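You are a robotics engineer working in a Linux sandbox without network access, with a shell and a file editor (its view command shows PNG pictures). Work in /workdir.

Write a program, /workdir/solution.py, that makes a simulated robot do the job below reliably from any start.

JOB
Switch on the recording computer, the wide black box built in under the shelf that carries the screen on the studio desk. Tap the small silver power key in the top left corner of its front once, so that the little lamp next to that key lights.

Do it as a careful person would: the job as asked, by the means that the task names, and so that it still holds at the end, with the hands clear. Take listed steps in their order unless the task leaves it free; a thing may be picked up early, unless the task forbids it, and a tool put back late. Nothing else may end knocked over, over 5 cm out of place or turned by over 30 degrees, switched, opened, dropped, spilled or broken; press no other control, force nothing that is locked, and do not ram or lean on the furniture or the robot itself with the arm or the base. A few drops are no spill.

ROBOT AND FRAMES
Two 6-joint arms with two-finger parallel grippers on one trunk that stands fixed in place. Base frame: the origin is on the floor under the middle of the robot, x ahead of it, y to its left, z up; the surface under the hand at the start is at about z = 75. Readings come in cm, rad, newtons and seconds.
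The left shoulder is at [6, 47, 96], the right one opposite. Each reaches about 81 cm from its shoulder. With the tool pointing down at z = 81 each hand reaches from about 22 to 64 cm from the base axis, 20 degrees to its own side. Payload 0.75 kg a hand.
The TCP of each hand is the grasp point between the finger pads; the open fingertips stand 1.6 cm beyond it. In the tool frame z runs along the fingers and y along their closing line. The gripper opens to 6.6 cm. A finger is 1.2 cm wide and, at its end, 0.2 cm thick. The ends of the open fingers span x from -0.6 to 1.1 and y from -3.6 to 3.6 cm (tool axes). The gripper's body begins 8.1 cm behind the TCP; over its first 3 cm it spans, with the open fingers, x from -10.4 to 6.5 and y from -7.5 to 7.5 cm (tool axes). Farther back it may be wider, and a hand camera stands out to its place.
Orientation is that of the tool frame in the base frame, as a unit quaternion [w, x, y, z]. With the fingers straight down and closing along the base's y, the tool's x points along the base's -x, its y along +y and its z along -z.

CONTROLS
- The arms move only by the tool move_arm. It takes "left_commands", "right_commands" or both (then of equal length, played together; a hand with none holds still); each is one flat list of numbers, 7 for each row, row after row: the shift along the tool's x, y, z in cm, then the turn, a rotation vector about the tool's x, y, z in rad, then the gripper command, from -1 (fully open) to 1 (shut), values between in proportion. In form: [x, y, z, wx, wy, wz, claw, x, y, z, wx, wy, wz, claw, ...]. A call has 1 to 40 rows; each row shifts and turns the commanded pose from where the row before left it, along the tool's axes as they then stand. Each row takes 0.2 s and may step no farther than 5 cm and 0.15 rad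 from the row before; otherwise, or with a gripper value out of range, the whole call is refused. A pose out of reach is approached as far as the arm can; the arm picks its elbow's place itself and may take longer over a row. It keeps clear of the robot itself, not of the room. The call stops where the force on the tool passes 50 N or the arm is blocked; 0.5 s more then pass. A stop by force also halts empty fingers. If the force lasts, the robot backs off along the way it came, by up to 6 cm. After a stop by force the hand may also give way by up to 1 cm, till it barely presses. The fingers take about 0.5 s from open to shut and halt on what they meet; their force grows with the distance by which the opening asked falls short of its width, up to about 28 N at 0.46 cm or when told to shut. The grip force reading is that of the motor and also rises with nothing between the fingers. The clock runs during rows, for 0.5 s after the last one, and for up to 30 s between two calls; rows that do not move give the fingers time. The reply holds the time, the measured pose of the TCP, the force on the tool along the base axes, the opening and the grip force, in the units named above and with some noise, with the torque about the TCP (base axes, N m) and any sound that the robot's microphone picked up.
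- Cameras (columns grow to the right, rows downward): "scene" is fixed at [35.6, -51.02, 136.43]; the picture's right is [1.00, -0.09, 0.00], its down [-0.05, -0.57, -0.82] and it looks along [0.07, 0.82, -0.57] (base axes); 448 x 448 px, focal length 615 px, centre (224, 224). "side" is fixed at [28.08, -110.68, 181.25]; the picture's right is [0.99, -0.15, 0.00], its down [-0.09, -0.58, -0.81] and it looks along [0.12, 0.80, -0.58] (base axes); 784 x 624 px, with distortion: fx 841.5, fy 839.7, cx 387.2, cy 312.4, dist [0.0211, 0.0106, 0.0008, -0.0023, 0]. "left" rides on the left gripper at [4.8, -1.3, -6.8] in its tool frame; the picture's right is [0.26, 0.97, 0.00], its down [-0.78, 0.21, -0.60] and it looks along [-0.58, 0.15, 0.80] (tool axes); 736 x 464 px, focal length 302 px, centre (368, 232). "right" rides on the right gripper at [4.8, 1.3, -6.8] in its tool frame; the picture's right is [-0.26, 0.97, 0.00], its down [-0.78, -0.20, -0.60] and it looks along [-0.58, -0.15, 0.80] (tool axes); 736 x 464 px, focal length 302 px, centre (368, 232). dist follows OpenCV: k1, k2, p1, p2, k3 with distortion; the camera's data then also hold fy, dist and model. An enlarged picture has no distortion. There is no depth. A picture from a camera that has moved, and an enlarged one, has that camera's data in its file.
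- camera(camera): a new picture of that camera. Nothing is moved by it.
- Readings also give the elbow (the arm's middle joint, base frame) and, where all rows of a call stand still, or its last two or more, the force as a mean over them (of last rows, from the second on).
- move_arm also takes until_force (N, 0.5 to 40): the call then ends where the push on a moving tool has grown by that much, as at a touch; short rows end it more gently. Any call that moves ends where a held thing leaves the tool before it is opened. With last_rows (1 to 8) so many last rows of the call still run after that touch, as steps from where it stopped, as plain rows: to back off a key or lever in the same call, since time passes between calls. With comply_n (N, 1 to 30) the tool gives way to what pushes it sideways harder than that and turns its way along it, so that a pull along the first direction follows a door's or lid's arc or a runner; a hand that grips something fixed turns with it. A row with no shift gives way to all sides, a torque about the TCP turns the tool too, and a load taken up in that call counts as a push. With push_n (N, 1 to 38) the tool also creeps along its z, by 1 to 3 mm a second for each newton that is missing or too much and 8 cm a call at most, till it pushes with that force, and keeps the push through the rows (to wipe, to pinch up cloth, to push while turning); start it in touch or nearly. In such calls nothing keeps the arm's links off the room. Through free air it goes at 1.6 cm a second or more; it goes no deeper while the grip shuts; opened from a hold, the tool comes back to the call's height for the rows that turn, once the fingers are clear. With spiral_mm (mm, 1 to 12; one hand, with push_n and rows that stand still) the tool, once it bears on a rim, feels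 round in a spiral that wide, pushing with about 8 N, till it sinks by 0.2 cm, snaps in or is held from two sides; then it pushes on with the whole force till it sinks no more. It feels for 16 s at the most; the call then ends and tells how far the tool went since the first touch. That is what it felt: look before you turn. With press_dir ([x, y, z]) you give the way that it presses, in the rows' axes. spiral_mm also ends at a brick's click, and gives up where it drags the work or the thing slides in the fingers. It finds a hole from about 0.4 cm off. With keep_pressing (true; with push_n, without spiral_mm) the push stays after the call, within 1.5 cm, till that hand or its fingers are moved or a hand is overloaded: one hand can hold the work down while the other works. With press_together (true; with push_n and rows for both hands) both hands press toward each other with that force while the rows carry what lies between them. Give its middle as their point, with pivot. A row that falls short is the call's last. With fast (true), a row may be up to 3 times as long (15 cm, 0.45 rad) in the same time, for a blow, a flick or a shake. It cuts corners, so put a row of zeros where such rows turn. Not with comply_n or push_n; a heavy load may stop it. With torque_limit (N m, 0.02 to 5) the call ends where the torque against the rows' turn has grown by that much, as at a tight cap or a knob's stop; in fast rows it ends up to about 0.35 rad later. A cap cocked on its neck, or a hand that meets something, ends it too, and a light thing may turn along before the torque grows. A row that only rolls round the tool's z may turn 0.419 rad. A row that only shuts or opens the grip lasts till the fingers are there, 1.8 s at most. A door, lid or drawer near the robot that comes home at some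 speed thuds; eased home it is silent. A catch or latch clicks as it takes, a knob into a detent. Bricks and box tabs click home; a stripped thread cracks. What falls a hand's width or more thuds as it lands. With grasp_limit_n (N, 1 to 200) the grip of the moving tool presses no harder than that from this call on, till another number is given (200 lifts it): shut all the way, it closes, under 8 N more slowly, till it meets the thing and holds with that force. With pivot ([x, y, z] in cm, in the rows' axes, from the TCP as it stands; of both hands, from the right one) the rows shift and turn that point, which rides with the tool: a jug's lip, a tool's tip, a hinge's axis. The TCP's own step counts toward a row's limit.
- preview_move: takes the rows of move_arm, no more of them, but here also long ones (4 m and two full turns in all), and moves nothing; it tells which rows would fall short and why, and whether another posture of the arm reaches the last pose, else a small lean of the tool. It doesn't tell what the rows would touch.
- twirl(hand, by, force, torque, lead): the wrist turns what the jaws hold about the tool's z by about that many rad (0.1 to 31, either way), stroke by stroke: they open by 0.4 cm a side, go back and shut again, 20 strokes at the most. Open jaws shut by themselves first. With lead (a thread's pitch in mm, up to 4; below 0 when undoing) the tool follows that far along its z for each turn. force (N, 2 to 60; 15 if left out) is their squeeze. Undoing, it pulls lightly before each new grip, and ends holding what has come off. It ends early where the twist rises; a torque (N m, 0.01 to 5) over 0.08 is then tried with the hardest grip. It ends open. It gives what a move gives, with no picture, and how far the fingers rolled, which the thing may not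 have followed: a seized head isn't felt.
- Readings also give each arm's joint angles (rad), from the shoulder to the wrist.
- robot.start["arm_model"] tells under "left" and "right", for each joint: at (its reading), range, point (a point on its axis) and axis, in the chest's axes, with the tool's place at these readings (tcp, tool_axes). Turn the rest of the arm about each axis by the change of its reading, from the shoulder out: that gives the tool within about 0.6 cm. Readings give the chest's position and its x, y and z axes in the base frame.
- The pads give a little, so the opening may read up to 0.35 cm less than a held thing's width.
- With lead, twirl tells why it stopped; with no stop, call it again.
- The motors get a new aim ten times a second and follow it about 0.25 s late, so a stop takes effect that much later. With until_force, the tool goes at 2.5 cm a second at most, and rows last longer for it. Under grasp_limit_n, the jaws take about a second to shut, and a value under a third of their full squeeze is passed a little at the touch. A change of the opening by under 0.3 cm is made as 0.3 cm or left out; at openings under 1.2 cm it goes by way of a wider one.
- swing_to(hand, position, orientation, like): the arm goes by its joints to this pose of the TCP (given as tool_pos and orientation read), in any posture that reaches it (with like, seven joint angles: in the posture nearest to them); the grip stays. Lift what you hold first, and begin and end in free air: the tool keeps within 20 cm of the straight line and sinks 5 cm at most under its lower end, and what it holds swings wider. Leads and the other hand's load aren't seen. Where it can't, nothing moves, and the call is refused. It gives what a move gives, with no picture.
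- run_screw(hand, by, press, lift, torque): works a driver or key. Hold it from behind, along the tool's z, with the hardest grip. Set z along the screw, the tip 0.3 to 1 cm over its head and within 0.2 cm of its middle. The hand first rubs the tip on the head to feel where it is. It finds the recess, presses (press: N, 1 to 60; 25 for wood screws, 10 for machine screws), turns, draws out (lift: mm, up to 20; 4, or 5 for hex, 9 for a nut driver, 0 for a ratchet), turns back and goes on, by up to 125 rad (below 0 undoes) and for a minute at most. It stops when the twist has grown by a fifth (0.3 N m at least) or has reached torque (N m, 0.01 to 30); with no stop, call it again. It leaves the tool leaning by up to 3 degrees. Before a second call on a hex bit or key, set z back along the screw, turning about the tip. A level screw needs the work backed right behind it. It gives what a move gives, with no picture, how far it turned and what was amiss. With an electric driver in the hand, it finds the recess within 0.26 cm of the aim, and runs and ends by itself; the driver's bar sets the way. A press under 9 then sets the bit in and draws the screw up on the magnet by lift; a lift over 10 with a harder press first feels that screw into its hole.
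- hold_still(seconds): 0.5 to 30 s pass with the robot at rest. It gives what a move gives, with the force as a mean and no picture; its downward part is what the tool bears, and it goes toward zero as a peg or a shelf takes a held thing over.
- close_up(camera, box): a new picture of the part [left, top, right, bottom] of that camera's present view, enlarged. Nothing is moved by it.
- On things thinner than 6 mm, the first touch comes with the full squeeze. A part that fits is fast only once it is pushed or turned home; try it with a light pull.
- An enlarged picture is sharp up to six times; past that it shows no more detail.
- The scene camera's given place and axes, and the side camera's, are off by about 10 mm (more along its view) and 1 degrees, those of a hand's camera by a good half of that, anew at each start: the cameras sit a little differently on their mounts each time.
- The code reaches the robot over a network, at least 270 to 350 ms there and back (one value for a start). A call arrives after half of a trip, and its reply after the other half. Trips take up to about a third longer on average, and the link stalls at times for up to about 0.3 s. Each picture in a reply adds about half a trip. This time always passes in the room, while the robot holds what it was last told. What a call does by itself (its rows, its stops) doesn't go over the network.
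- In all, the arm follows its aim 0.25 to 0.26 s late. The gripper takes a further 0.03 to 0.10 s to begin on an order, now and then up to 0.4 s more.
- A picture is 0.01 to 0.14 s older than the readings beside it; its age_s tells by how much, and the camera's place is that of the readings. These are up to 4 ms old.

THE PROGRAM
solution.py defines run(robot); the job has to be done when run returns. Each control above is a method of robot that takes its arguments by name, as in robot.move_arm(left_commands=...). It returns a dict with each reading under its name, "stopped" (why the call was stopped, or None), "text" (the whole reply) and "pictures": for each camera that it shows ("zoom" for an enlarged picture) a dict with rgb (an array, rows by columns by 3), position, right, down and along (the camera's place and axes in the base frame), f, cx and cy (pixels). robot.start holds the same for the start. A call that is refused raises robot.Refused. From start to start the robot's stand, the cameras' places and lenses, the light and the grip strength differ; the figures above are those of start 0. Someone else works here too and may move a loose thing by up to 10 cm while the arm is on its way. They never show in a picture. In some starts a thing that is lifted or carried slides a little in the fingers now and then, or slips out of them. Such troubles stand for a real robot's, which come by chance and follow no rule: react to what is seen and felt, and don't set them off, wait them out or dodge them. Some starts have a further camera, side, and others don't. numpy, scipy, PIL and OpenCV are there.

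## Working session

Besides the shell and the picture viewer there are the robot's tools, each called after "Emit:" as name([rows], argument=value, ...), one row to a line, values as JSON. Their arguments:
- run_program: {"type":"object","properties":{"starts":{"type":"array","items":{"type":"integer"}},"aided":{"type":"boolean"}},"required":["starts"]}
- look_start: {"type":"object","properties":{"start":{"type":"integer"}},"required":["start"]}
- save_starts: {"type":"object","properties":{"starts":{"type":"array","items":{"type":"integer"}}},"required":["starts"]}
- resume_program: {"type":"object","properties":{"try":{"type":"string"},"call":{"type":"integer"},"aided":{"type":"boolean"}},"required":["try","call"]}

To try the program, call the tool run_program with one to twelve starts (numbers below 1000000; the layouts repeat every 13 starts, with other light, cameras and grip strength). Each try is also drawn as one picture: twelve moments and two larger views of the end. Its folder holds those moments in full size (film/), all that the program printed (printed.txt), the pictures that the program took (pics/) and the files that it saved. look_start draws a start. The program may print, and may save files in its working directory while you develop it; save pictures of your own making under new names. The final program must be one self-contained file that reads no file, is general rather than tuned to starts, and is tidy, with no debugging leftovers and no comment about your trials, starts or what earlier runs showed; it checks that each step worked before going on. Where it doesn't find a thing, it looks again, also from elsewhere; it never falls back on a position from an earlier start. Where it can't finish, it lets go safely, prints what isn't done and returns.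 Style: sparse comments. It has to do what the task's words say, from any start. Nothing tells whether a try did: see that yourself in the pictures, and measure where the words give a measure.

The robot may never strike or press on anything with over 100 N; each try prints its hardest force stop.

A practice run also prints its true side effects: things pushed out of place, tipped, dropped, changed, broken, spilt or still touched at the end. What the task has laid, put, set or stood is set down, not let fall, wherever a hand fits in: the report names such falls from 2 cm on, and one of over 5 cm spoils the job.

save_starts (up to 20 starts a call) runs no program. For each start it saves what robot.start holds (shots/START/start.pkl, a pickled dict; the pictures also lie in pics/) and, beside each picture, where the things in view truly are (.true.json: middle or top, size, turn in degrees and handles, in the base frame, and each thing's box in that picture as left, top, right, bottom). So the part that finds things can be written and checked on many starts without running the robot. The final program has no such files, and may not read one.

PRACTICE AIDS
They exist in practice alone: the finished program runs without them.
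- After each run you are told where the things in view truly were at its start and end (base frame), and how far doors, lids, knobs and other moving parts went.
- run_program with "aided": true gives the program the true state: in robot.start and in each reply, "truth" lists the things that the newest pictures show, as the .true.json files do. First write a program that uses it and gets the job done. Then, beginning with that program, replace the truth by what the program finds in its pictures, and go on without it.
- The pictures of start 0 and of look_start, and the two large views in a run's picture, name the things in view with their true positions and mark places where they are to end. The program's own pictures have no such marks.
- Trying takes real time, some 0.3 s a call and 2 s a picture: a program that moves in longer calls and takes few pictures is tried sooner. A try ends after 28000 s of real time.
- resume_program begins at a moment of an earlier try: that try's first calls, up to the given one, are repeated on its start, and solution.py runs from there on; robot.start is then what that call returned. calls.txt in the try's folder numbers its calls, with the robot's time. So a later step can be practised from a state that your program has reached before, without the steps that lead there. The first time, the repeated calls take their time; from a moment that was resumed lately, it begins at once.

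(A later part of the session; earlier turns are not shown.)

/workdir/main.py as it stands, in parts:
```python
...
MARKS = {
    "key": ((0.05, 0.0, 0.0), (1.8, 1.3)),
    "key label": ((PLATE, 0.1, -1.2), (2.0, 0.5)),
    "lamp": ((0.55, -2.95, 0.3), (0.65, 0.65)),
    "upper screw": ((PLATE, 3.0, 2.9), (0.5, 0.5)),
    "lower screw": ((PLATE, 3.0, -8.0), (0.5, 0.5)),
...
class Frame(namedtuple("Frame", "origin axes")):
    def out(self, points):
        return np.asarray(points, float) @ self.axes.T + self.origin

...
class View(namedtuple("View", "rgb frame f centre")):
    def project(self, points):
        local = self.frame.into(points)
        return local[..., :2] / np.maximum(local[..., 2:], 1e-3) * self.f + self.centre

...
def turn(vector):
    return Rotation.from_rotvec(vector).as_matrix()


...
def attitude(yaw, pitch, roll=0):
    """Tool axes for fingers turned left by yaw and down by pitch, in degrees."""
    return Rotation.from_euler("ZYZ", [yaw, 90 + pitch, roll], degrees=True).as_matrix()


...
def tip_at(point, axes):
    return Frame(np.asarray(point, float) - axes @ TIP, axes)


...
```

View /workdir/pics/z.png

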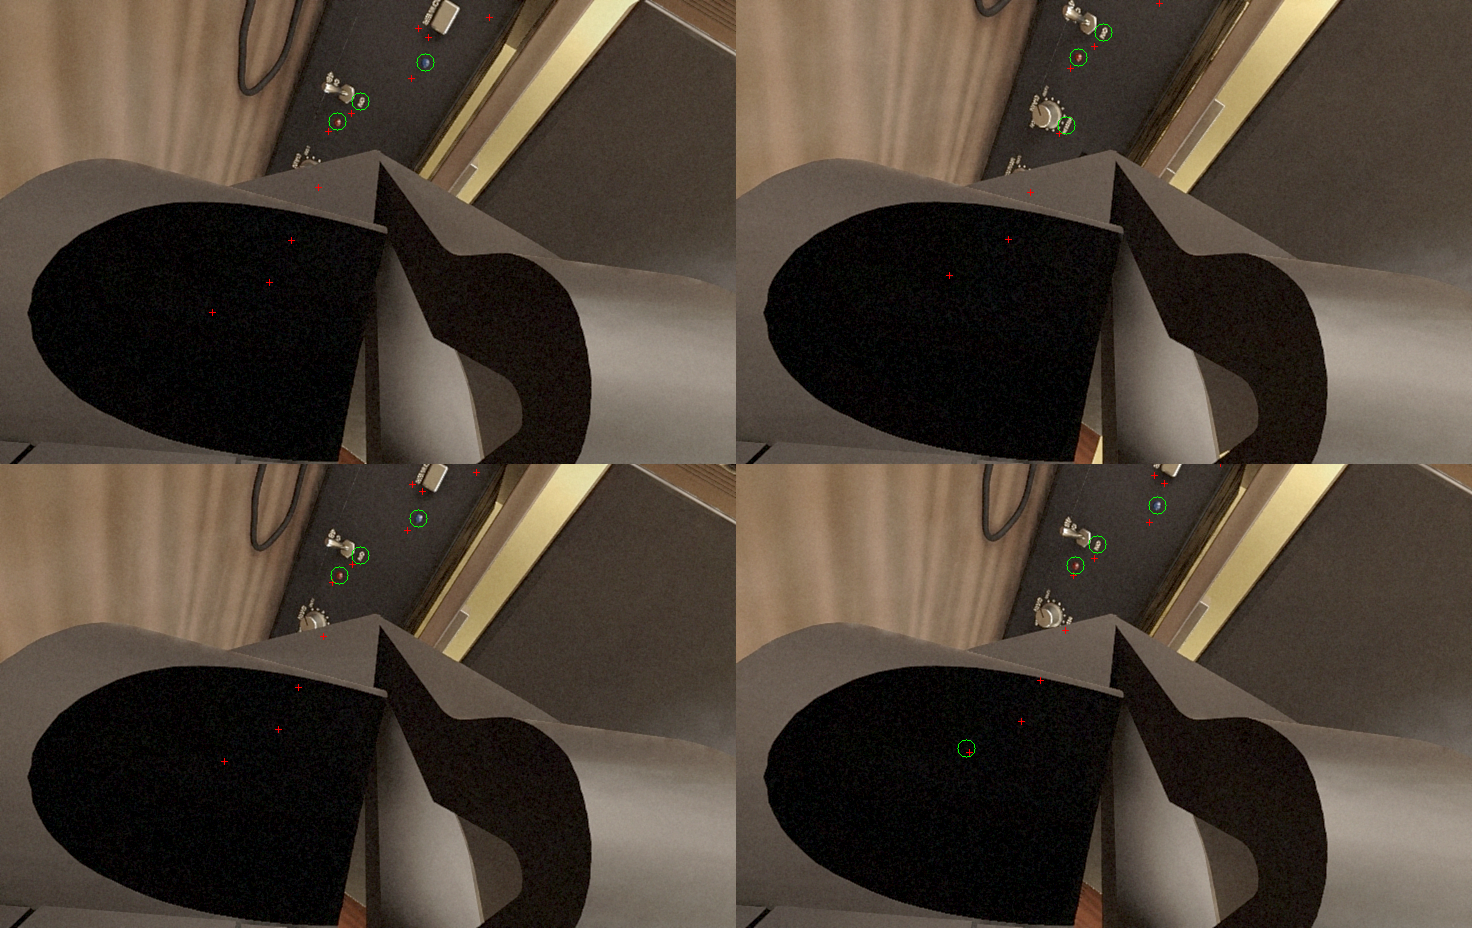

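```bash
cd /workdir && cat > simview.py <<'EOF'
import numpy as np,main as M
from itertools import product
from scipy.spatial.transform import Rotation as R
rng=np.random.default_rng(0)
P=np.array([p for n,(p,_) in M.MARKS.items() if n not in('far screw','lower screw','phones label')])
NOM={'left':([4.8,-1.3,-6.8],[[.26,.97,0],[-.78,.21,-.6],[-.58,.15,.8]]),'right':([4.8,1.3,-6.8],[[-.26,.97,0],[-.78,-.2,-.6],[-.58,-.15,.8]])}
N=300
E=[(rng.normal(0,[1,1.8,1.6])+[0,0,-1.5],M.turn(rng.normal(0,.045,3)),rng.normal(0,.5,3)) for _ in range(N)]
def count(side,tip,att):
    o,a=NOM[side];a=R.from_matrix(np.transpose(a)).as_matrix();c=[]
    for d,r,m in E:
        pose=M.tip_at(tip+d,r@M.attitude(*att))
        px=M.View(None,M.Frame(pose.out(o+m),pose.axes@a),302,np.array([368,232])).project(P)
        u=px[:,0] if side=='left' else 736-px[:,0]
        lim=np.interp(u,[0,100,235,375,560,736],[215,160,185,150,255,280])
        c.append(((u>10)&(u<726)&(px[:,1]>15)&(px[:,1]<lim-5)).sum())
    return np.mean(np.array(c)>=6).round(2),np.mean(c).round(1)
for side in NOM:
    r=sorted([(*count(side,np.array([-18,-5,6]),a),a) for a in product((5,12,20),(18,24,30),(0,15,30,45,60))],reverse=True)
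    print(side,[(float(a),float(b),c) for a,b,c in r[:10]]); print('   ',[(float(a),c) for a,b,c in r if c[2]>=30][:8])
EOF
python simview.py
```

```text
left [(0.99, 7.9, (5, 18, 30)), (0.99, 7.2, (5, 18, 45)), (0.98, 7.8, (12, 18, 30)), (0.98, 7.6, (5, 24, 30)), (0.97, 7.6, (5, 24, 15)), (0.96, 7.6, (5, 18, 15)), (0.96, 6.9, (12, 18, 45)), (0.95, 7.5, (20, 18, 30)), (0.95, 6.8, (5, 24, 45)), (0.93, 7.3, (12, 24, 30))]
    [(0.99, (5, 18, 30)), (0.99, (5, 18, 45)), (0.98, (12, 18, 30)), (0.98, (5, 24, 30)), (0.96, (12, 18, 45)), (0.95, (20, 18, 30)), (0.95, (5, 24, 45)), (0.93, (12, 24, 30))]
right [(1.0, 7.9, (12, 18, 0)), (0.99, 7.9, (12, 18, 15)), (0.99, 7.9, (5, 18, 15)), (0.99, 7.9, (5, 18, 0)), (0.99, 7.6, (20, 18, 0)), (0.98, 7.9, (5, 24, 15)), (0.98, 7.8, (20, 18, 15)), (0.97, 7.8, (5, 24, 0)), (0.96, 7.3, (12, 18, 30)), (0.95, 7.7, (12, 24, 15))]
    [(0.96, (12, 18, 30)), (0.93, (5, 18, 30)), (0.93, (5, 24, 30)), (0.86, (12, 18, 45)), (0.85, (20, 18, 30)), (0.82, (12, 24, 30)), (0.71, (5, 30, 30)), (0.7, (5, 24, 45))]
```

Emit:
save_starts(starts=[200,201,202,203,204,205,206,207,208,209,210,211,212,213,214,215,216,217,218,219])

```text
shots/200: start.pkl, pics/000_scene.true.json, pics/000_right.true.json, pics/000_left.true.json, pics/000_side.true.json
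shots/201: start.pkl, pics/000_scene.true.json, pics/000_right.true.json, pics/000_left.true.json, pics/000_side.true.json
shots/202: start.pkl, pics/000_scene.true.json, pics/000_right.true.json, pics/000_left.true.json, pics/000_side.true.json
shots/203: start.pkl, pics/000_scene.true.json, pics/000_right.true.json, pics/000_left.true.json, pics/000_side.true.json
shots/204: start.pkl, pics/000_scene.true.json, pics/000_right.true.json, pics/000_left.true.json, pics/000_side.true.json
shots/205: start.pkl, pics/000_scene.true.json, pics/000_right.true.json, pics/000_left.true.json, pics/000_side.true.json
shots/206: start.pkl, pics/000_scene.true.json, pics/000_right.true.json, pics/000_left.true.json, pics/000_side.true.json
shots/207: start.pkl, pics/000_scene.true.json, pics/000_right.true.json, pics/000_left.true.json, pics/000_side.true.json
shots/208: start.pkl, pics/000_scene.true.json, pics/000_right.true.json, pics/000_left.true.json, pics/000_side.true.json
shots/209: start.pkl, pics/000_scene.true.json, pics/000_right.true.json, pics/000_left.true.json, pics/000_side.true.json
shots/210: start.pkl, pics/000_scene.true.json, pics/000_right.true.json, pics/000_left.true.json, pics/000_side.true.json
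shots/211: start.pkl, pics/000_scene.true.json, pics/000_right.true.json, pics/000_left.true.json, pics/000_side.true.json
shots/212: start.pkl, pics/000_scene.true.json, pics/000_right.true.json, pics/000_left.true.json, pics/000_side.true.json
shots/213: start.pkl, pics/000_scene.true.json, pics/000_right.true.json, pics/000_left.true.json, pics/000_side.true.json
shots/214: start.pkl, pics/000_scene.true.json, pics/000_right.true.json, pics/000_left.true.json, pics/000_side.true.json
shots/215: start.pkl, pics/000_scene.true.json, pics/000_right.true.json, pics/000_left.true.json, pics/000_side.true.json
shots/216: start.pkl, pics/000_scene.true.json, pics/000_right.true.json, pics/000_left.true.json, pics/000_side.true.json
shots/217: start.pkl, pics/000_scene.true.json, pics/000_right.true.json, pics/000_left.true.json, pics/000_side.true.json
shots/218: start.pkl, pics/000_scene.true.json, pics/000_right.true.json, pics/000_left.true.json, pics/000_side.true.json
shots/219: start.pkl, pics/000_scene.true.json, pics/000_right.true.json, pics/000_left.true.json, pics/000_side.true.json
```

```bash
cd /workdir && wc -l main.py dev.py && cat main.py
```

```text
  602 main.py
   43 dev.py
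  645 total
"""Switch on the recording computer by tapping its power key with the shut fingers.

Lengths are in cm. The front frame has its origin on the key's face, x into the box,
y to the left and z up.
"""
from collections import namedtuple
from functools import partial
from itertools import product

import cv2
import numpy as np
from scipy.optimize import least_squares
from scipy.spatial.transform import Rotation

PLATE = 0.7
# Small marks on the computer's front: their middle in the front frame, width and height.
MARKS = {
    "key": ((0.05, 0.0, 0.0), (1.8, 1.3)),
    "key label": ((PLATE, 0.1, -1.2), (2.0, 0.5)),
    "lamp": ((0.55, -2.95, 0.3), (0.65, 0.65)),
    "upper screw": ((PLATE, 3.0, 2.9), (0.5, 0.5)),
    "lower screw": ((PLATE, 3.0, -8.0), (0.5, 0.5)),
    "switch label": ((PLATE, -7.95, -2.9), (0.85, 0.5)),
    "switch lamp": ((0.55, -10.45, -4.0), (0.65, 0.65)),
    "gain label": ((PLATE, -16.0, -2.45), (1.8, 0.4)),
    "monitor label": ((PLATE, -23.5, -2.45), (1.8, 0.4)),
    "phones label": ((PLATE, -31.0, -2.45), (1.8, 0.4)),
    "far screw": ((PLATE, -43.0, -8.0), (0.5, 0.5)),
}
# Boxes (x, y and z spans) to keep off: shelf, screen foot, shelf wall, plate, other controls, desk.
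FURNITURE = [
    ((-1.6, 20), (-50, 7), (4.6, 6.6)),
    ((2.5, 20), (-50, -4), (6.6, 8)),
    ((-1.6, 20), (5, 7), (-10, 5)),
    ((PLATE, 20), (-50, 5), (-10, 5)),
    ((-3, 1), (-34, -6.5), (-7, -2.5)),
    ((-40, 20), (-50, 20), (-12, -8)),
]
# The desk microphone's radius by height.
MICROPHONE = np.array([(-9.5, 5), (-8, 5), (-7.9, 0.75), (4.9, 0.75), (5, 1.25), (8.1, 1.25),
                       (8.2, 2.2), (12.5, 3.5), (18.4, 2)])
# The shut hand in tool axes: finger roots, rail, motor, camera bracket.
HAND_BOXES = [
    ((-2.3, 2.8), (-2.9, 2.9), (-8.1, -4.4)),
    ((-2.6, 1.6), (-7.5, 7.5), (-10, -8)),
    ((-3.6, 3.0), (-4.0, 4.0), (-14, -8)),
    ((-11.5, -6.2), (-2.3, 2.3), (-13.6, -8.6)),
]
FINGER_CORNER = np.array([0.85, 0.0, 1.6])
TIP = np.array([0.15, 0.0, 1.6])
# Where to look over the desk from: hand, yaw, pitch and height.
OUTLOOKS = [("right", 20, 48, 100), ("right", 5, 52, 105), ("right", 40, 45, 98),
            ("left", -20, 48, 100), ("right", -20, 48, 100), ("left", 10, 48, 100)]
# Under load the tip slides away from its own shoulder, so it meets the key a little off the middle.
AIM = {"right": np.array([0, -0.3, 0.1]), "left": np.array([0, 0.1, 0.05])}
TAP_FORCES = (15, 19, 23)
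COST_LIMIT = 4
OPEN, SHUT = -1, 1


class Trouble(Exception):
    """A step did not work."""


class Frame(namedtuple("Frame", "origin axes")):
    def out(self, points):
        return np.asarray(points, float) @ self.axes.T + self.origin

    def into(self, points):
        return (np.asarray(points, float) - self.origin) @ self.axes

    @property
    def yaw(self):
        return np.degrees(np.arctan2(self.axes[1, 0], self.axes[0, 0]))


class View(namedtuple("View", "rgb frame f centre")):
    def project(self, points):
        local = self.frame.into(points)
        return local[..., :2] / np.maximum(local[..., 2:], 1e-3) * self.f + self.centre

    def flatten(self, points):
        """The picture's colours at a grid of points, and which of them are in the picture."""
        pixels = self.project(points)
        inside = ((pixels >= 0) & (pixels <= np.array(self.rgb.shape[1::-1]) - 1)).all(-1)
        return sample(self.rgb, pixels), inside


def view_of(picture):
    axes = Rotation.from_matrix(np.column_stack([picture[k] for k in ("right", "down", "along")]))
    frame = Frame(np.array(picture["position"]), axes.as_matrix())
    return View(picture["rgb"], frame, picture["f"], np.array([picture["cx"], picture["cy"]]) - 0.5)


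def turn(vector):
    return Rotation.from_rotvec(vector).as_matrix()


def upright(origin, yaw):
    return Frame(np.asarray(origin, float), turn([0, 0, np.radians(yaw)]))


def grid(xs, ys, zs):
    return np.stack(np.meshgrid(xs, ys, zs, indexing="ij"), -1).squeeze()


def blur(image, sigma):
    return cv2.GaussianBlur(image, (0, 0), sigma)


def log_light(image):
    return np.log(image.astype(np.float32) + 12)


def sample(image, pixels):
    pixels = np.clip(pixels, -1, 2000).astype(np.float32)
    return cv2.remap(image, pixels, None, cv2.INTER_LINEAR, borderMode=cv2.BORDER_REPLICATE)


def sketch_front(step):
    """A rough drawing of the front as seen from above, and the place of its first pixel."""
    points = grid(0, np.arange(-36, 6, step), np.arange(-12, 3, step))
    y, z = points[..., 1], points[..., 2]
    light = (z < -9.3) | (y > 4.8)
    light |= (abs(y) < 0.9) & (abs(z + 0.5) < 0.9)
    light |= (abs(y + 8) < 0.5) & (abs(z + 5.5) < 2)
    for knob in (-16, -23.5, -31):
        light |= np.hypot((y - knob) / 1.3, (z + 4.9) / 1.8) < 1
    return blur(light.astype(np.float32), 1), points[0, 0]


def search_front(view):
    """The upright front frame whose drawing matches the view best."""
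    step = 0.3
    sketch, corner = sketch_front(step)
    light = view._replace(rgb=blur(log_light(view.rgb.mean(2)), 0.8))
    ys, zs = np.arange(-70, 45, step), np.arange(68, 93, step) - view.frame.origin[2]

    def match(distance, yaw):
        ahead = upright(view.frame.origin, yaw)
        flat, inside = light.flatten(ahead.out(grid(distance, ys, zs)))
        flat[~inside] = flat[inside].mean() if inside.any() else 0
        scores = cv2.matchTemplate(flat, sketch, cv2.TM_CCOEFF_NORMED)
        i, j = np.unravel_index(scores.argmax(), scores.shape)
        return scores[i, j], distance, yaw, ahead.out([distance - PLATE, ys[i], zs[j]] - corner)

    def best(distances, yaws):
        return max((match(d, a) for d in distances for a in yaws), key=lambda m: m[0])

    _, distance, yaw, _ = best(np.arange(20, 56, 2), np.arange(-20, 21, 5))
    _, _, yaw, key = best(distance + np.arange(-2, 2.1, 0.5), yaw + np.arange(-4.5, 5, 1.5))
    return upright(key, yaw)


def find_spots(view, front):
    """What stands out on the plate: rows of y, z, width and height."""
    step = 0.05
    ys, zs = np.arange(-47, 8, step), np.arange(-12, 7, step)
    flat, inside = view.flatten(front.out(grid(PLATE, ys, zs)))
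    light = flat.max(2)
    contrast = blur(log_light(light), 0.8) - log_light(cv2.medianBlur(light, 61))
    rim = cv2.dilate((~inside).astype(np.uint8), np.ones((5, 5))) > 0
    spots = []
    for level in (0.25, 0.4, 0.6, 0.9):
        mask = cv2.morphologyEx((contrast > level).astype(np.uint8), cv2.MORPH_CLOSE, np.ones((5, 1)))
        count, labels, boxes, _ = cv2.connectedComponentsWithStats(mask)
        for z, y, height, width, area in boxes[np.setdiff1d(np.arange(1, count), labels[rim])]:
            if area > max(20, 0.4 * width * height):
                spots.append([y + (width - 1) / 2, z + (height - 1) / 2, width, height])
    return np.reshape(spots, (-1, 4)) * step + [ys[0], zs[0], 0, 0]


def match_marks(view, front, reach, slack):
    """Pixels of the marks, under the shift of up to reach that explains most of them."""
    spots = find_spots(view, front)
    eye = front.into(view.frame.origin)
    options = {}
    for name, (place, size) in MARKS.items():
        expected = (eye + (place - eye) * (PLATE - eye[0]) / (place[0] - eye[0]))[1:]
        pixel = np.linalg.norm(place - eye) / view.f
        misfit = (abs(spots[:, 2:] - size) / (0.08 + 0.12 * np.array(size) + 1.5 * pixel)).max(1)
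        shifts = spots[:, :2] - expected
        fits = (misfit < 1) & (np.linalg.norm(shifts, axis=1) < reach)
        if fits.any():
            options[name] = shifts[fits], misfit[fits], spots[fits, :2]
    best, most = {}, 0
    for shift in [shift for shifts, _, _ in options.values() for shift in shifts]:
        found, score = {}, 0
        for name, (shifts, misfit, places) in options.items():
            cost = (np.linalg.norm(shifts - shift, axis=1) / slack) ** 2 + 0.4 * misfit
            if cost.min() < 1:
                found[name] = places[cost.argmin()]
                score += 1.5 - cost.min()
        if score > most:
            best, most = found, score
    return {name: view.project(front.out([PLATE, *place])) for name, place in best.items()}


def fit_front(view, guess, doubt, play):
    """Fit the front frame to the marks in view; the guess may be off by doubt cm and play degrees."""
    def moved(x):
        return Frame(guess.origin + x[:3], turn(x[3:]) @ guess.axes)

    def errors(x, found):
        return view.project(moved(x).out([MARKS[name][0] for name in found])) - list(found.values())

    def residuals(x, found):
        return np.r_[errors(x, found).ravel() / 0.6, 2 * x[:3] / doubt, x[3:] / np.radians(play)]

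    x = np.zeros(6)
    for reach, slack in ((doubt, min(doubt / 2, 1.0)), (0.8, 0.6), (0.5, 0.4)):
        found = match_marks(view, moved(x), reach, slack)
        if len(found) < 2:
            return guess, {}
        x = least_squares(residuals, x, loss="soft_l1", args=(found,)).x
    good = np.linalg.norm(errors(x, found), axis=1) < 1.8
    return moved(x), {name: found[name] for name, ok in zip(found, good) if ok}


def finger_outline(width):
    """Points on the fingers' edges in the tool frame, and the edges' directions there."""
    points, directions = [], []
    for side in (-1, 1):
        corner = FINGER_CORNER + [0, side * (width / 2 - 0.05), 0]
        edges = [(corner + [0, side * 0.08, 0], [0.56, side * 1.07, -2.6], 14)]
        if width > 1:
            edges += [(corner, [-1.04, 0, 0], 6), (corner - [1.04, 0, 0], [-0.24, 0, -2.6], 12)]
        for start, run, count in edges:
            points += list(start + np.outer((np.arange(count) + 0.7) / (count + 0.4), run))
            directions += [run] * count
    return np.array(points), np.array(directions)


def fit_mount(shots):
    """The camera's true frame on the hand, and the share of the fingers' outline that agrees.

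    shots holds (view, opening) pairs whose views carry the nominal frame in tool axes.
    """
    nominal = shots[0][0].frame
    outlines = [(view, blur(log_light(view.rgb), 1), *finger_outline(width)) for view, width in shots]

    def moved(x):
        return Frame(nominal.origin + x[:3], nominal.axes @ turn(x[3:]))

    def trace(view, points, directions):
        pixels = view.project(points)
        along = view.project(points + 0.01 * directions) - pixels
        return pixels, along[..., ::-1] * [1, -1] / np.linalg.norm(along, axis=-1, keepdims=True)

    def step_across(light, pixels, across):
        return np.linalg.norm(sample(light, pixels + across) - sample(light, pixels - across), axis=-1)

    def support(shifts):
        total = 0
        for view, light, points, directions in outlines:
            pixels, normals = trace(view, points - shifts[:, None], directions)
            total += np.tanh(step_across(light, pixels, 2.5 * normals) / 0.4).sum(1)
        return total

    def residuals(x, edges):
        gaps = [((view._replace(frame=moved(x)).project(points) - seen) * normals).sum(1)
                for view, points, seen, normals in edges]
        return np.concatenate(gaps + [x[3:] / 0.015])

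    sideways = np.arange(-2, 2.01, 0.1)
    shifts = grid(sideways, sideways, np.arange(-2.7, 2.71, 0.3)).reshape(-1, 3) @ nominal.axes.T
    scores = np.concatenate([support(part) for part in np.array_split(shifts, 20)])
    x = np.r_[shifts[scores.argmax()], 0, 0, 0]
    for span in (6, 4, 3):
        offsets = np.arange(-span, span + 0.1, 0.25)[:, None]
        edges = []
        for view, light, points, directions in outlines:
            pixels, normals = trace(view._replace(frame=moved(x)), points, directions)
            steps = step_across(light, pixels[:, None] + offsets * normals[:, None], normals[:, None])
            edges.append((view, points, pixels + offsets[steps.argmax(1)] * normals, normals))
        fit = least_squares(residuals, x, loss="cauchy", f_scale=0.5, args=(edges,))
        x = fit.x
    return moved(x), np.mean(abs(fit.fun) < 1)


def find_microphone(view, front):
    """Where the microphone's dark foot and stem stand in the front frame, and how well they show."""
    light = view._replace(rgb=blur(log_light(view.rgb.mean(2)), 0.8))
    places = grid(np.arange(-26, 2, 0.25), np.arange(-14, 22, 0.25), 0)
    sight = (places - front.into(view.frame.origin)) * [1, 1, 0]
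    across = np.cross(sight, [0, 0, 1]) / (np.linalg.norm(sight, axis=-1, keepdims=True) + 1e-6)

    def darker(inner, outer):
        (a, seen_a), (b, seen_b) = (light.flatten(front.out(places + p)) for p in (inner, outer))
        return np.tanh((b - a) / 0.4) * (seen_a & seen_b)

    spokes = [np.array([np.cos(a), np.sin(a), 0]) for a in np.arange(24) * np.pi / 12]
    foot = np.mean([darker(4 * s - [0, 0, 8.7], 6.2 * s - [0, 0, 8.7]) for s in spokes], 0)
    stem = np.mean([np.minimum(*(darker([0, 0, z], s * across + [0, 0, z]) for s in (-1.3, 1.3)))
                    for z in range(-4, 5)], 0)
    scores = blur(0.65 * foot + 0.35 * stem, 1.5)
    return places.reshape(-1, 3)[scores.argmax(), :2], scores.max()


def lamp_glow(view, front):
    """How much bluer the plate is close round the lamp than farther out."""
    offsets = grid(0, *[np.linspace(-1.5, 1.5, 61)] * 2)
    flat, _ = view.flatten(front.out(MARKS["lamp"][0] + offsets))
    blue = blur(log_light(flat[..., 2]) - log_light(flat[..., 0]), 1.5)
    radius = np.linalg.norm(offsets, axis=-1)
    return np.percentile(blue[abs(radius - 0.6) < 0.1], 65) - np.median(blue[radius > 1.3])


def attitude(yaw, pitch, roll=0):
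    """Tool axes for fingers turned left by yaw and down by pitch, in degrees."""
    return Rotation.from_euler("ZYZ", [yaw, 90 + pitch, roll], degrees=True).as_matrix()


def heading(lean):
    """The way the fingertip travels, in the front frame: squarer to the key than the fingers point."""
    return attitude(lean[0] / 2, lean[1])[:, 2]


def tip_at(point, axes):
    return Frame(np.asarray(point, float) - axes @ TIP, axes)


def rows_between(start, goal, grip, step):
    spin = Rotation.from_matrix(start.axes.T @ goal.axes).as_rotvec()
    shift = start.into(goal.origin)
    count = int(np.ceil(max(np.linalg.norm(shift) / step, np.linalg.norm(spin) / 0.08, 1)))
    return [[*shift @ turn(spin * i / count) / count, *spin / count, grip] for i in range(count)]


def hand_points(side):
    camera_y = (0.0, 2.6) if side == "right" else (-2.6, 0.0)
    boxes = HAND_BOXES + [((3, 6.6), camera_y, (-9, -6.2))]
    return np.vstack([grid(*(np.linspace(*span, 5) for span in box)).reshape(-1, 3) for box in boxes])


def clearance(points, microphone):
    """Least distance of points in the front frame from the furniture and the microphone."""
    gaps = [np.linalg.norm(points - np.clip(points, *np.transpose(box)), axis=1).min() for box in FURNITURE]
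    heights = np.arange(MICROPHONE[0, 0], MICROPHONE[-1, 0], 0.5)
    outside = np.linalg.norm(points[:, :2] - microphone, axis=1)[:, None] - np.interp(heights, *MICROPHONE.T)
    return min(*gaps, np.hypot(np.maximum(outside, 0), points[:, 2:] - heights).min())


def spare_reach(model, chest, tip, axes):
    """How much farther the forearm could stretch, with the upper arm leaning out to its stop."""
    shoulder, elbow, wrist = (np.array(model["point"][i]) for i in (1, 3, 5))
    upper = turn(np.multiply(model["axis"][1], model["range"][1][1] - model["at"][1])) @ (elbow - shoulder)
    wanted = chest.into(tip - axes[:, 2] * (np.linalg.norm(model["tcp"] - wrist) + TIP[2])) - shoulder
    needed = np.hypot(np.hypot(*wanted[:2]) - np.hypot(*upper[:2]), wanted[2] - upper[2])
    return np.linalg.norm(wrist - elbow) - needed


def choose_lean(hand, front, microphone):
    """The least cost in room, reach and slant for this hand at the key, and the attitude that has it."""
    start = hand.robot.start
    chest = Frame(np.array(start["chest position"]), np.transpose(start["chest axes"]))
    body = hand_points(hand.side) - TIP

    def cost(lean):
        axes, way = attitude(*lean), heading(lean)
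        room = min(clearance(body @ axes.T + depth * way, microphone) for depth in (0.4, -2.5, -6, -11))
        if room < 0.3:
            return np.inf
        reach = spare_reach(start["arm_model"][hand.side], chest, front.origin, front.axes @ axes)
        slant = max(lean[0] - 16, 0) / 12
        return np.exp(-room / 0.6) + np.exp((0.9 - reach) / 0.6) + slant ** 2 + 0.0004 * lean[2]

    return min((cost(lean), lean) for lean in product(range(0, 41, 2), (10, 15, 20), range(0, 76, 15)))


class Hand:
    """One arm. Moves count from the measured pose, which cancels the joints' steady lag."""

    def __init__(self, robot, side):
        self.robot, self.side = robot, side
        self.reading = robot.start
        self.grip = OPEN
        self.mount = None
        self.way_back = []
        self.attempts = 0

    @property
    def pose(self):
        w, x, y, z = self.reading[f"{self.side}_orientation"]
        axes = Rotation.from_quat([x, y, z, w]).as_matrix()
        return Frame(np.array(self.reading[f"{self.side}_tool_pos"]), axes)

    @property
    def tip(self):
        return self.pose.out(TIP)

    @property
    def joints(self):
        return list(self.reading[f"{self.side}_joint angles"])

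    def play(self, rows, **options):
        self.reading = self.robot.move_arm(**{f"{self.side}_commands": np.ravel(rows).tolist()}, **options)

    def check(self, goal):
        if self.reading["stopped"]:
            raise Trouble(f"the {self.side} hand was stopped ({self.reading['stopped']})")
        if np.linalg.norm(self.pose.origin - goal.origin) > 6:
            raise Trouble(f"the {self.side} hand fell short")

    def move(self, goal, step=2.5):
        self.play(rows_between(self.pose, goal, self.grip, step))
        self.check(goal)

    def swing(self, goal, like):
        x, y, z, w = Rotation.from_matrix(goal.axes).as_quat().tolist()
        self.reading = self.robot.swing_to(hand=self.side, position=goal.origin.tolist(),
                                           orientation=[w, x, y, z], like=like)
        self.check(goal)

    def withdraw(self):
        while self.way_back:
            self.way_back.pop()()

    def set_grip(self, grip):
        self.grip = grip
        self.play([[0] * 6 + [grip]] * 2)

    def look(self):
        view = view_of(self.robot.camera(camera=self.side)["pictures"][self.side])
        if self.mount is None:
            return view
        return view._replace(frame=Frame(self.pose.out(self.mount.origin), self.pose.axes @ self.mount.axes))

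    def calibrate(self):
        """Find the camera's true seat from the outline of the fingers, open and then shut."""
        self.mount, shots = None, []
        for grip in (OPEN, SHUT):
            self.set_grip(grip)
            view = self.look()
            on_hand = Frame(self.pose.into(view.frame.origin), self.pose.axes.T @ view.frame.axes)
            shots.append((view._replace(frame=on_hand), self.reading[f"{self.side}_width"]))
        mount, agreement = fit_mount(shots)
        if agreement > 0.65 and shots[-1][1] < 0.3:
            self.mount = mount


class Lookout:
    """Watches with the scene camera whether the microphone is moved."""

    def __init__(self, robot, desk):
        self.robot, self.desk = robot, desk
        self.place, self.certainty = self.look()

    def look(self):
        return find_microphone(view_of(self.robot.camera(camera="scene")["pictures"]["scene"]), self.desk)

    def check(self):
        place, certainty = self.look()
        if min(certainty, self.certainty) > 0.55 and np.linalg.norm(place - self.place) > 2.5:
            raise Trouble("the microphone was moved")


def survey(hands):
    """Look over the desk, from one place after another, for the front and the microphone."""
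    for side, yaw, pitch, height in OUTLOOKS:
        hand = hands[side]
        hand.grip = SHUT
        hand.move(Frame(np.array([34, hand.pose.origin[1], height]), attitude(yaw, pitch)))
        view = hand.look()
        front, marks = fit_front(view, search_front(view), 9.5, 4)
        if len(marks) >= 6:
            microphone, certainty = find_microphone(view, front)
            if certainty > 0.4:
                return front, microphone
    raise Trouble("the computer's front and the microphone before it were not found")


def stand_ready(hand, idle, desk, lane):
    """Draw both hands back, park the idle one and calibrate the other over the bare desk."""
    down = attitude(desk.yaw, 88)
    for each in (hand, idle):
        x, y, z = desk.into(each.pose.origin)
        each.move(Frame(desk.out([min(x, -29), y, z]), down))
    x, y, z = desk.into(idle.pose.origin)
    idle.move(Frame(desk.out([x, max(y, 24) if idle.side == "left" else min(y, lane - 33), z]), down))
    for aside in (-2, -5, 1):
        hand.move(Frame(desk.out([-29, lane + aside, 9]), down))
        hand.calibrate()
        if hand.mount is not None:
            return
    raise Trouble("the fingertips were not made out in the hand's camera")


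def face_front(hand, desk, lane, lean):
    """Swing the hand up before the computer and find the front in its own camera."""
    axes = desk.axes @ attitude(lean[0], 22, lean[2])
    stand_off = tip_at(desk.out([-18, lane, 6]), axes)
    hand.way_back.append(partial(hand.swing, hand.pose, hand.joints))
    hand.swing(stand_off, hand.joints[:4] + [0, 0, 0])
    hand.way_back.append(partial(hand.move, stand_off, 1.2))
    for elsewhere in (None, (-19, lane - 4, 6), (-21, lane, 8)):
        if elsewhere:
            hand.move(tip_at(desk.out(elsewhere), axes))
        front, marks = fit_front(hand.look(), desk, 5, 4)
        if len(marks) >= 5:
            return front
    raise Trouble("the computer's front was not found from close by")


def before_key(hand, front, lean, gap):
    return tip_at(front.out(AIM[hand.side] - gap * heading(lean)), front.axes @ attitude(*lean))


def read_lamp(hand, front, lean):
    """Stand back until the lamp is in plain view; return whether it is lit, and the corrected front."""
    for gap in (13, 15, 18):
        hand.move(before_key(hand, front, lean, gap), 0.8)
        view = hand.look()
        fitted, marks = fit_front(view, front, 2.5, 2)
        lit = lamp_glow(view, fitted) > 0.3
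        if len(marks) >= 4 and (lit or "lamp" in marks):
            return lit, fitted
    raise Trouble("the lamp was not made out")


def close_in(hand, front, lean):
    """Steer the tip up to the key by sight; return the corrected front, or None if it is not lined up."""
    seen_from = 13
    for gap in (9, 6, 4, 2.5):
        hand.move(before_key(hand, front, lean, gap), 0.8)
        fitted, marks = fit_front(hand.look(), front, 0.8, 0.7)
        if len(marks) >= 2:
            front, seen_from = fitted, gap
        elif seen_from - gap > 4:
            return None
    aim, way = front.out(AIM[hand.side]), front.axes @ heading(lean)
    for gap in (1.8, 1.5, 1.2):
        hand.move(tip_at(aim - gap * way, hand.pose.axes), 0.4)
        if np.linalg.norm(np.cross(aim - hand.tip, way)) < 0.25:
            return front
    return None


def tap(hand, front, lean, force):
    aim, way = front.out(AIM[hand.side]), front.axes @ heading(lean)
    deep = tip_at(aim + 1.3 * way, hand.pose.axes)
    press = rows_between(hand.pose, deep, SHUT, 0.13)
    # Joint friction makes the hand sink as it turns back, so the release also lifts.
    release = rows_between(deep, deep._replace(origin=deep.origin - 4 * way + [0, 0, 1]), SHUT, 1.6)
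    hand.play(press + release, until_force=force, last_rows=len(release))


def light_lamp(hand, front, lean, lookout):
    """Tap the key, and try more firmly only while the lamp is seen to stay dark."""
    hand.way_back.append(partial(hand.move, before_key(hand, front, lean, 14), 0.8))
    lit, front = read_lamp(hand, front, lean)
    for force in TAP_FORCES:
        if lit:
            break
        lookout.check()
        lined_up = close_in(hand, front, lean)
        if lined_up is not None:
            tap(hand, lined_up, lean, force)
        lit, front = read_lamp(hand, front, lean)
    if not lit:
        raise Trouble("the lamp stayed dark")


def switch_on(robot, hands):
    front, microphone = survey(hands)
    desk = upright(front.origin, front.yaw)
    lookout = Lookout(robot, desk)
    plans = {hand: choose_lean(hand, desk, microphone) for hand in hands.values()}
    hand, idle = sorted(plans, key=lambda each: plans[each][0] + COST_LIMIT * each.attempts)
    cost, lean = plans[hand]
    if np.isinf(cost):
        raise Trouble("the microphone leaves no room for a hand at the key")
    hand.attempts += 1
    lane = min(microphone[1] - 12, -5)
    stand_ready(hand, idle, desk, lane)
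    lookout.check()
    front = face_front(hand, desk, lane, lean)
    cost, lean = choose_lean(hand, front, microphone)
    if cost > COST_LIMIT:
        raise Trouble(f"the key is out of the {hand.side} hand's reach")
    light_lamp(hand, front, lean, lookout)


def run(robot):
    hands = {side: Hand(robot, side) for side in ("right", "left")}

    def succeeds(step, *arguments):
        try:
            step(*arguments)
        except (Trouble, robot.Refused) as trouble:
            print(f"Broke off: {trouble}.")
            return False
        return True

    for _ in range(3):
        lit = succeeds(switch_on, robot, hands)
        clear = all(succeeds(hand.withdraw) for hand in hands.values())
        if lit or not clear:
            break
    print("The recording computer is on." if lit else "Not done: the computer's lamp was not seen to light.")
    if not clear:
        print("Not done: the hand could not be drawn all the way back.")
```

```bash
cd /workdir && cat dev.py summ.py ov.py simview.py mont.py; ls
```

```text
import pickle, time
np.set_printoptions(precision=2, suppress=True, linewidth=200)
_run = run
LOG, TXT = [], []
def say(*a): TXT.append(' '.join(str(x) for x in a))
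def wrap(name, show):
    f = globals()[name]
    def g(*a, **k):
        t = time.process_time(); r = f(*a, **k)
        say(name, show(a, r), f'{time.process_time()-t:.1f}s')
        if name in ('fit_front', 'fit_mount', 'find_microphone', 'search_front', 'lamp_glow'): LOG.append((name, plain(a), plain(r)))
        return r
    globals()[name] = g
def plain(x):
    return [plain(y) for y in x] if isinstance(x, (tuple, list)) else x
CUR = {}
def _ff(a, r):
    CUR['front'] = r[0]; h = CUR['hand']
    return f"key {r[0].origin} d {r[0].origin-a[1].origin} rot {np.degrees(Rotation.from_matrix(r[0].axes).as_rotvec())} tip {r[0].into(h.tip)} " + ''.join('x' if n in r[1] else '.' for n in MARKS)
wrap('fit_front', _ff)
wrap('search_front', lambda a, r: r.origin)
wrap('fit_mount', lambda a, r: f'{r[0].origin} {r[1]:.2f}')
wrap('find_microphone', lambda a, r: r)
wrap('choose_lean', lambda a, r: (a[0].side, r))
if 'lamp_glow' in globals(): wrap('lamp_glow', lambda a, r: r)
_look, _play, _swing = Hand.look, Hand.play, Hand.swing
def look(self):
    CUR['hand'] = self; return _look(self)
def tell(self, tag):
    r, s = self.reading, self.side
    say('   ', tag, s, r['clock'], 'tip', CUR['front'].into(self.tip) if 'front' in CUR else self.tip, 'F', r[s+'_contact_force'], np.array(r[s+'_joint angles']), r['stopped'],
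        [l for l in r['text'].split('\n') if not l.startswith(('left', 'right', 'chest', 'clock'))])
def play(self, rows, **o):
    _play(self, rows, **o); tell(self, f'TAP{len(rows)}' if o else 'move')
def swing(self, g, like):
    _swing(self, g, like); tell(self, 'swing')
Hand.look, Hand.play, Hand.swing = look, play, swing
def run(robot):
    try: _run(robot)
    finally:
        pickle.dump(LOG, open('log.pkl', 'wb')); open('log.txt', 'w').write('\n'.join(TXT)+'\n')
import sys,glob,pickle,re,cv2,numpy as np
import main as M
from mont import mont
np.set_printoptions(precision=2,suppress=True,linewidth=200)
def V(v): return M.View(v[0],M.Frame(*v[1]),v[2],v[3])
ims=[]
for d in sorted(sum([glob.glob(f'runs/{a}_start*') for a in sys.argv[1:]],[]),key=lambda s:(s[:8],int(s.split('start')[1]))):
    L=open(d+'/log.txt').read().split('\n')
    log=pickle.load(open(d+'/log.pkl','rb'))
    lean=[l for l in L if l.startswith('choose_lean')][-1:]
    lean=re.sub(r'np.float64\((\d+\.\d\d)\d*\)',r'\1',lean[0])[12:] if lean else ''
    taps=[(L[i-1].split('tip ')[1].split(' F')[0], l[l.rindex('] ',0,len(l)-2):].replace('it went on from row','')) for i,l in enumerate(L) if 'TAP' in l]
    marks=[len(r[1]) for n,a,r in log if n=='fit_front']
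    print(d[5:],lean,'mount',[round(float(r[1]),2) for n,a,r in log if n=='fit_mount'],'marks',marks,taps)
    g=[(a,r) for n,a,r in log if n=='lamp_glow']
    print('      ',' | '.join(str(np.ravel(r).round(2)) for a,r in g), '|', open(d+'/printed.txt').read().strip()[-200:])
    for a,r in (g[:1]+g[-1:]):
        v,f=V(a[0]),M.Frame(*a[1])
        flat,_=v.flatten(f.out(M.grid(0.55,np.arange(3,-7,-0.04),np.arange(3,-3,-0.04))))
        im=np.ascontiguousarray(flat.transpose(1,0,2)[...,::-1]); cv2.putText(im,d[9:],(4,14),0,0.5,(0,255,255)); ims.append(im)
mont(ims,6,'pics/z.png')
import sys,pickle,cv2,numpy as np,main as M
from mont import mont
def V(v): return M.View(v[0],M.Frame(*v[1]),v[2],v[3])
log=[(a,r) for n,a,r in pickle.load(open(f'runs/{sys.argv[1]}/log.pkl','rb')) if n=='fit_front']
ims=[]
for i in map(int,sys.argv[2:]):
    a,r=log[i];v=V(a[0]);im=(255*(v.rgb[...,::-1]/255.)**.7).astype(np.uint8).copy()
    for n,(p,_) in M.MARKS.items():
        cv2.drawMarker(im,tuple(int(x) for x in np.clip(v.project(M.Frame(*a[1]).out(p)),-99,2000)),(0,0,255),0,7)
    for n,p in r[1].items(): cv2.circle(im,tuple(int(x) for x in p),9,(0,255,0))
    ims.append(im)
mont(ims,2,'pics/z.png')
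import numpy as np,main as M
from itertools import product
from scipy.spatial.transform import Rotation as R
rng=np.random.default_rng(0)
P=np.array([p for n,(p,_) in M.MARKS.items() if n not in('far screw','lower screw','phones label')])
NOM={'left':([4.8,-1.3,-6.8],[[.26,.97,0],[-.78,.21,-.6],[-.58,.15,.8]]),'right':([4.8,1.3,-6.8],[[-.26,.97,0],[-.78,-.2,-.6],[-.58,-.15,.8]])}
N=300
E=[(rng.normal(0,[1,1.8,1.6])+[0,0,-1.5],M.turn(rng.normal(0,.045,3)),rng.normal(0,.5,3)) for _ in range(N)]
def count(side,tip,att):
    o,a=NOM[side];a=R.from_matrix(np.transpose(a)).as_matrix();c=[]
    for d,r,m in E:
        pose=M.tip_at(tip+d,r@M.attitude(*att))
        px=M.View(None,M.Frame(pose.out(o+m),pose.axes@a),302,np.array([368,232])).project(P)
        u=px[:,0] if side=='left' else 736-px[:,0]
        lim=np.interp(u,[0,100,235,375,560,736],[215,160,185,150,255,280])
        c.append(((u>10)&(u<726)&(px[:,1]>15)&(px[:,1]<lim-5)).sum())
    return np.mean(np.array(c)>=6).round(2),np.mean(c).round(1)
for side in NOM:
    r=sorted([(*count(side,np.array([-18,-5,6]),a),a) for a in product((5,12,20),(18,24,30),(0,15,30,45,60))],reverse=True)
    print(side,[(float(a),float(b),c) for a,b,c in r[:10]]); print('   ',[(float(a),c) for a,b,c in r if c[2]>=30][:8])
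import sys,cv2,numpy as np
def mont(ims,n,out,size=None,gamma=1.0):
    size=size or ims[0].shape[1::-1]
    ims=[cv2.resize(i,size,interpolation=cv2.INTER_AREA) for i in ims]
    while len(ims)%n: ims.append(np.zeros_like(ims[0]))
    M=np.vstack([np.hstack(ims[j:j+n]) for j in range(0,len(ims),n)])
    cv2.imwrite(out,(255*(M/255.)**gamma).astype(np.uint8))
if __name__=='__main__':
    mont([cv2.imread(f) for f in sys.argv[3:]],int(sys.argv[1]),'pics/z.png',gamma=float(sys.argv[2]))
ba0.py
blob0.py
body.py
clr.py
dev.py
fing.py
k2.py
kin.py
main.py
main_v1.py
main_v2.py
main_v3.py
marg.py
mkexp.py
mont.py
obs.pkl
off.py
ov.py
pics
plan.py
runs
shots
show.py
simview.py
solution.py
start0
summ.py
t1.py
t2.py
tbl.py
vis.py
watch.py
```

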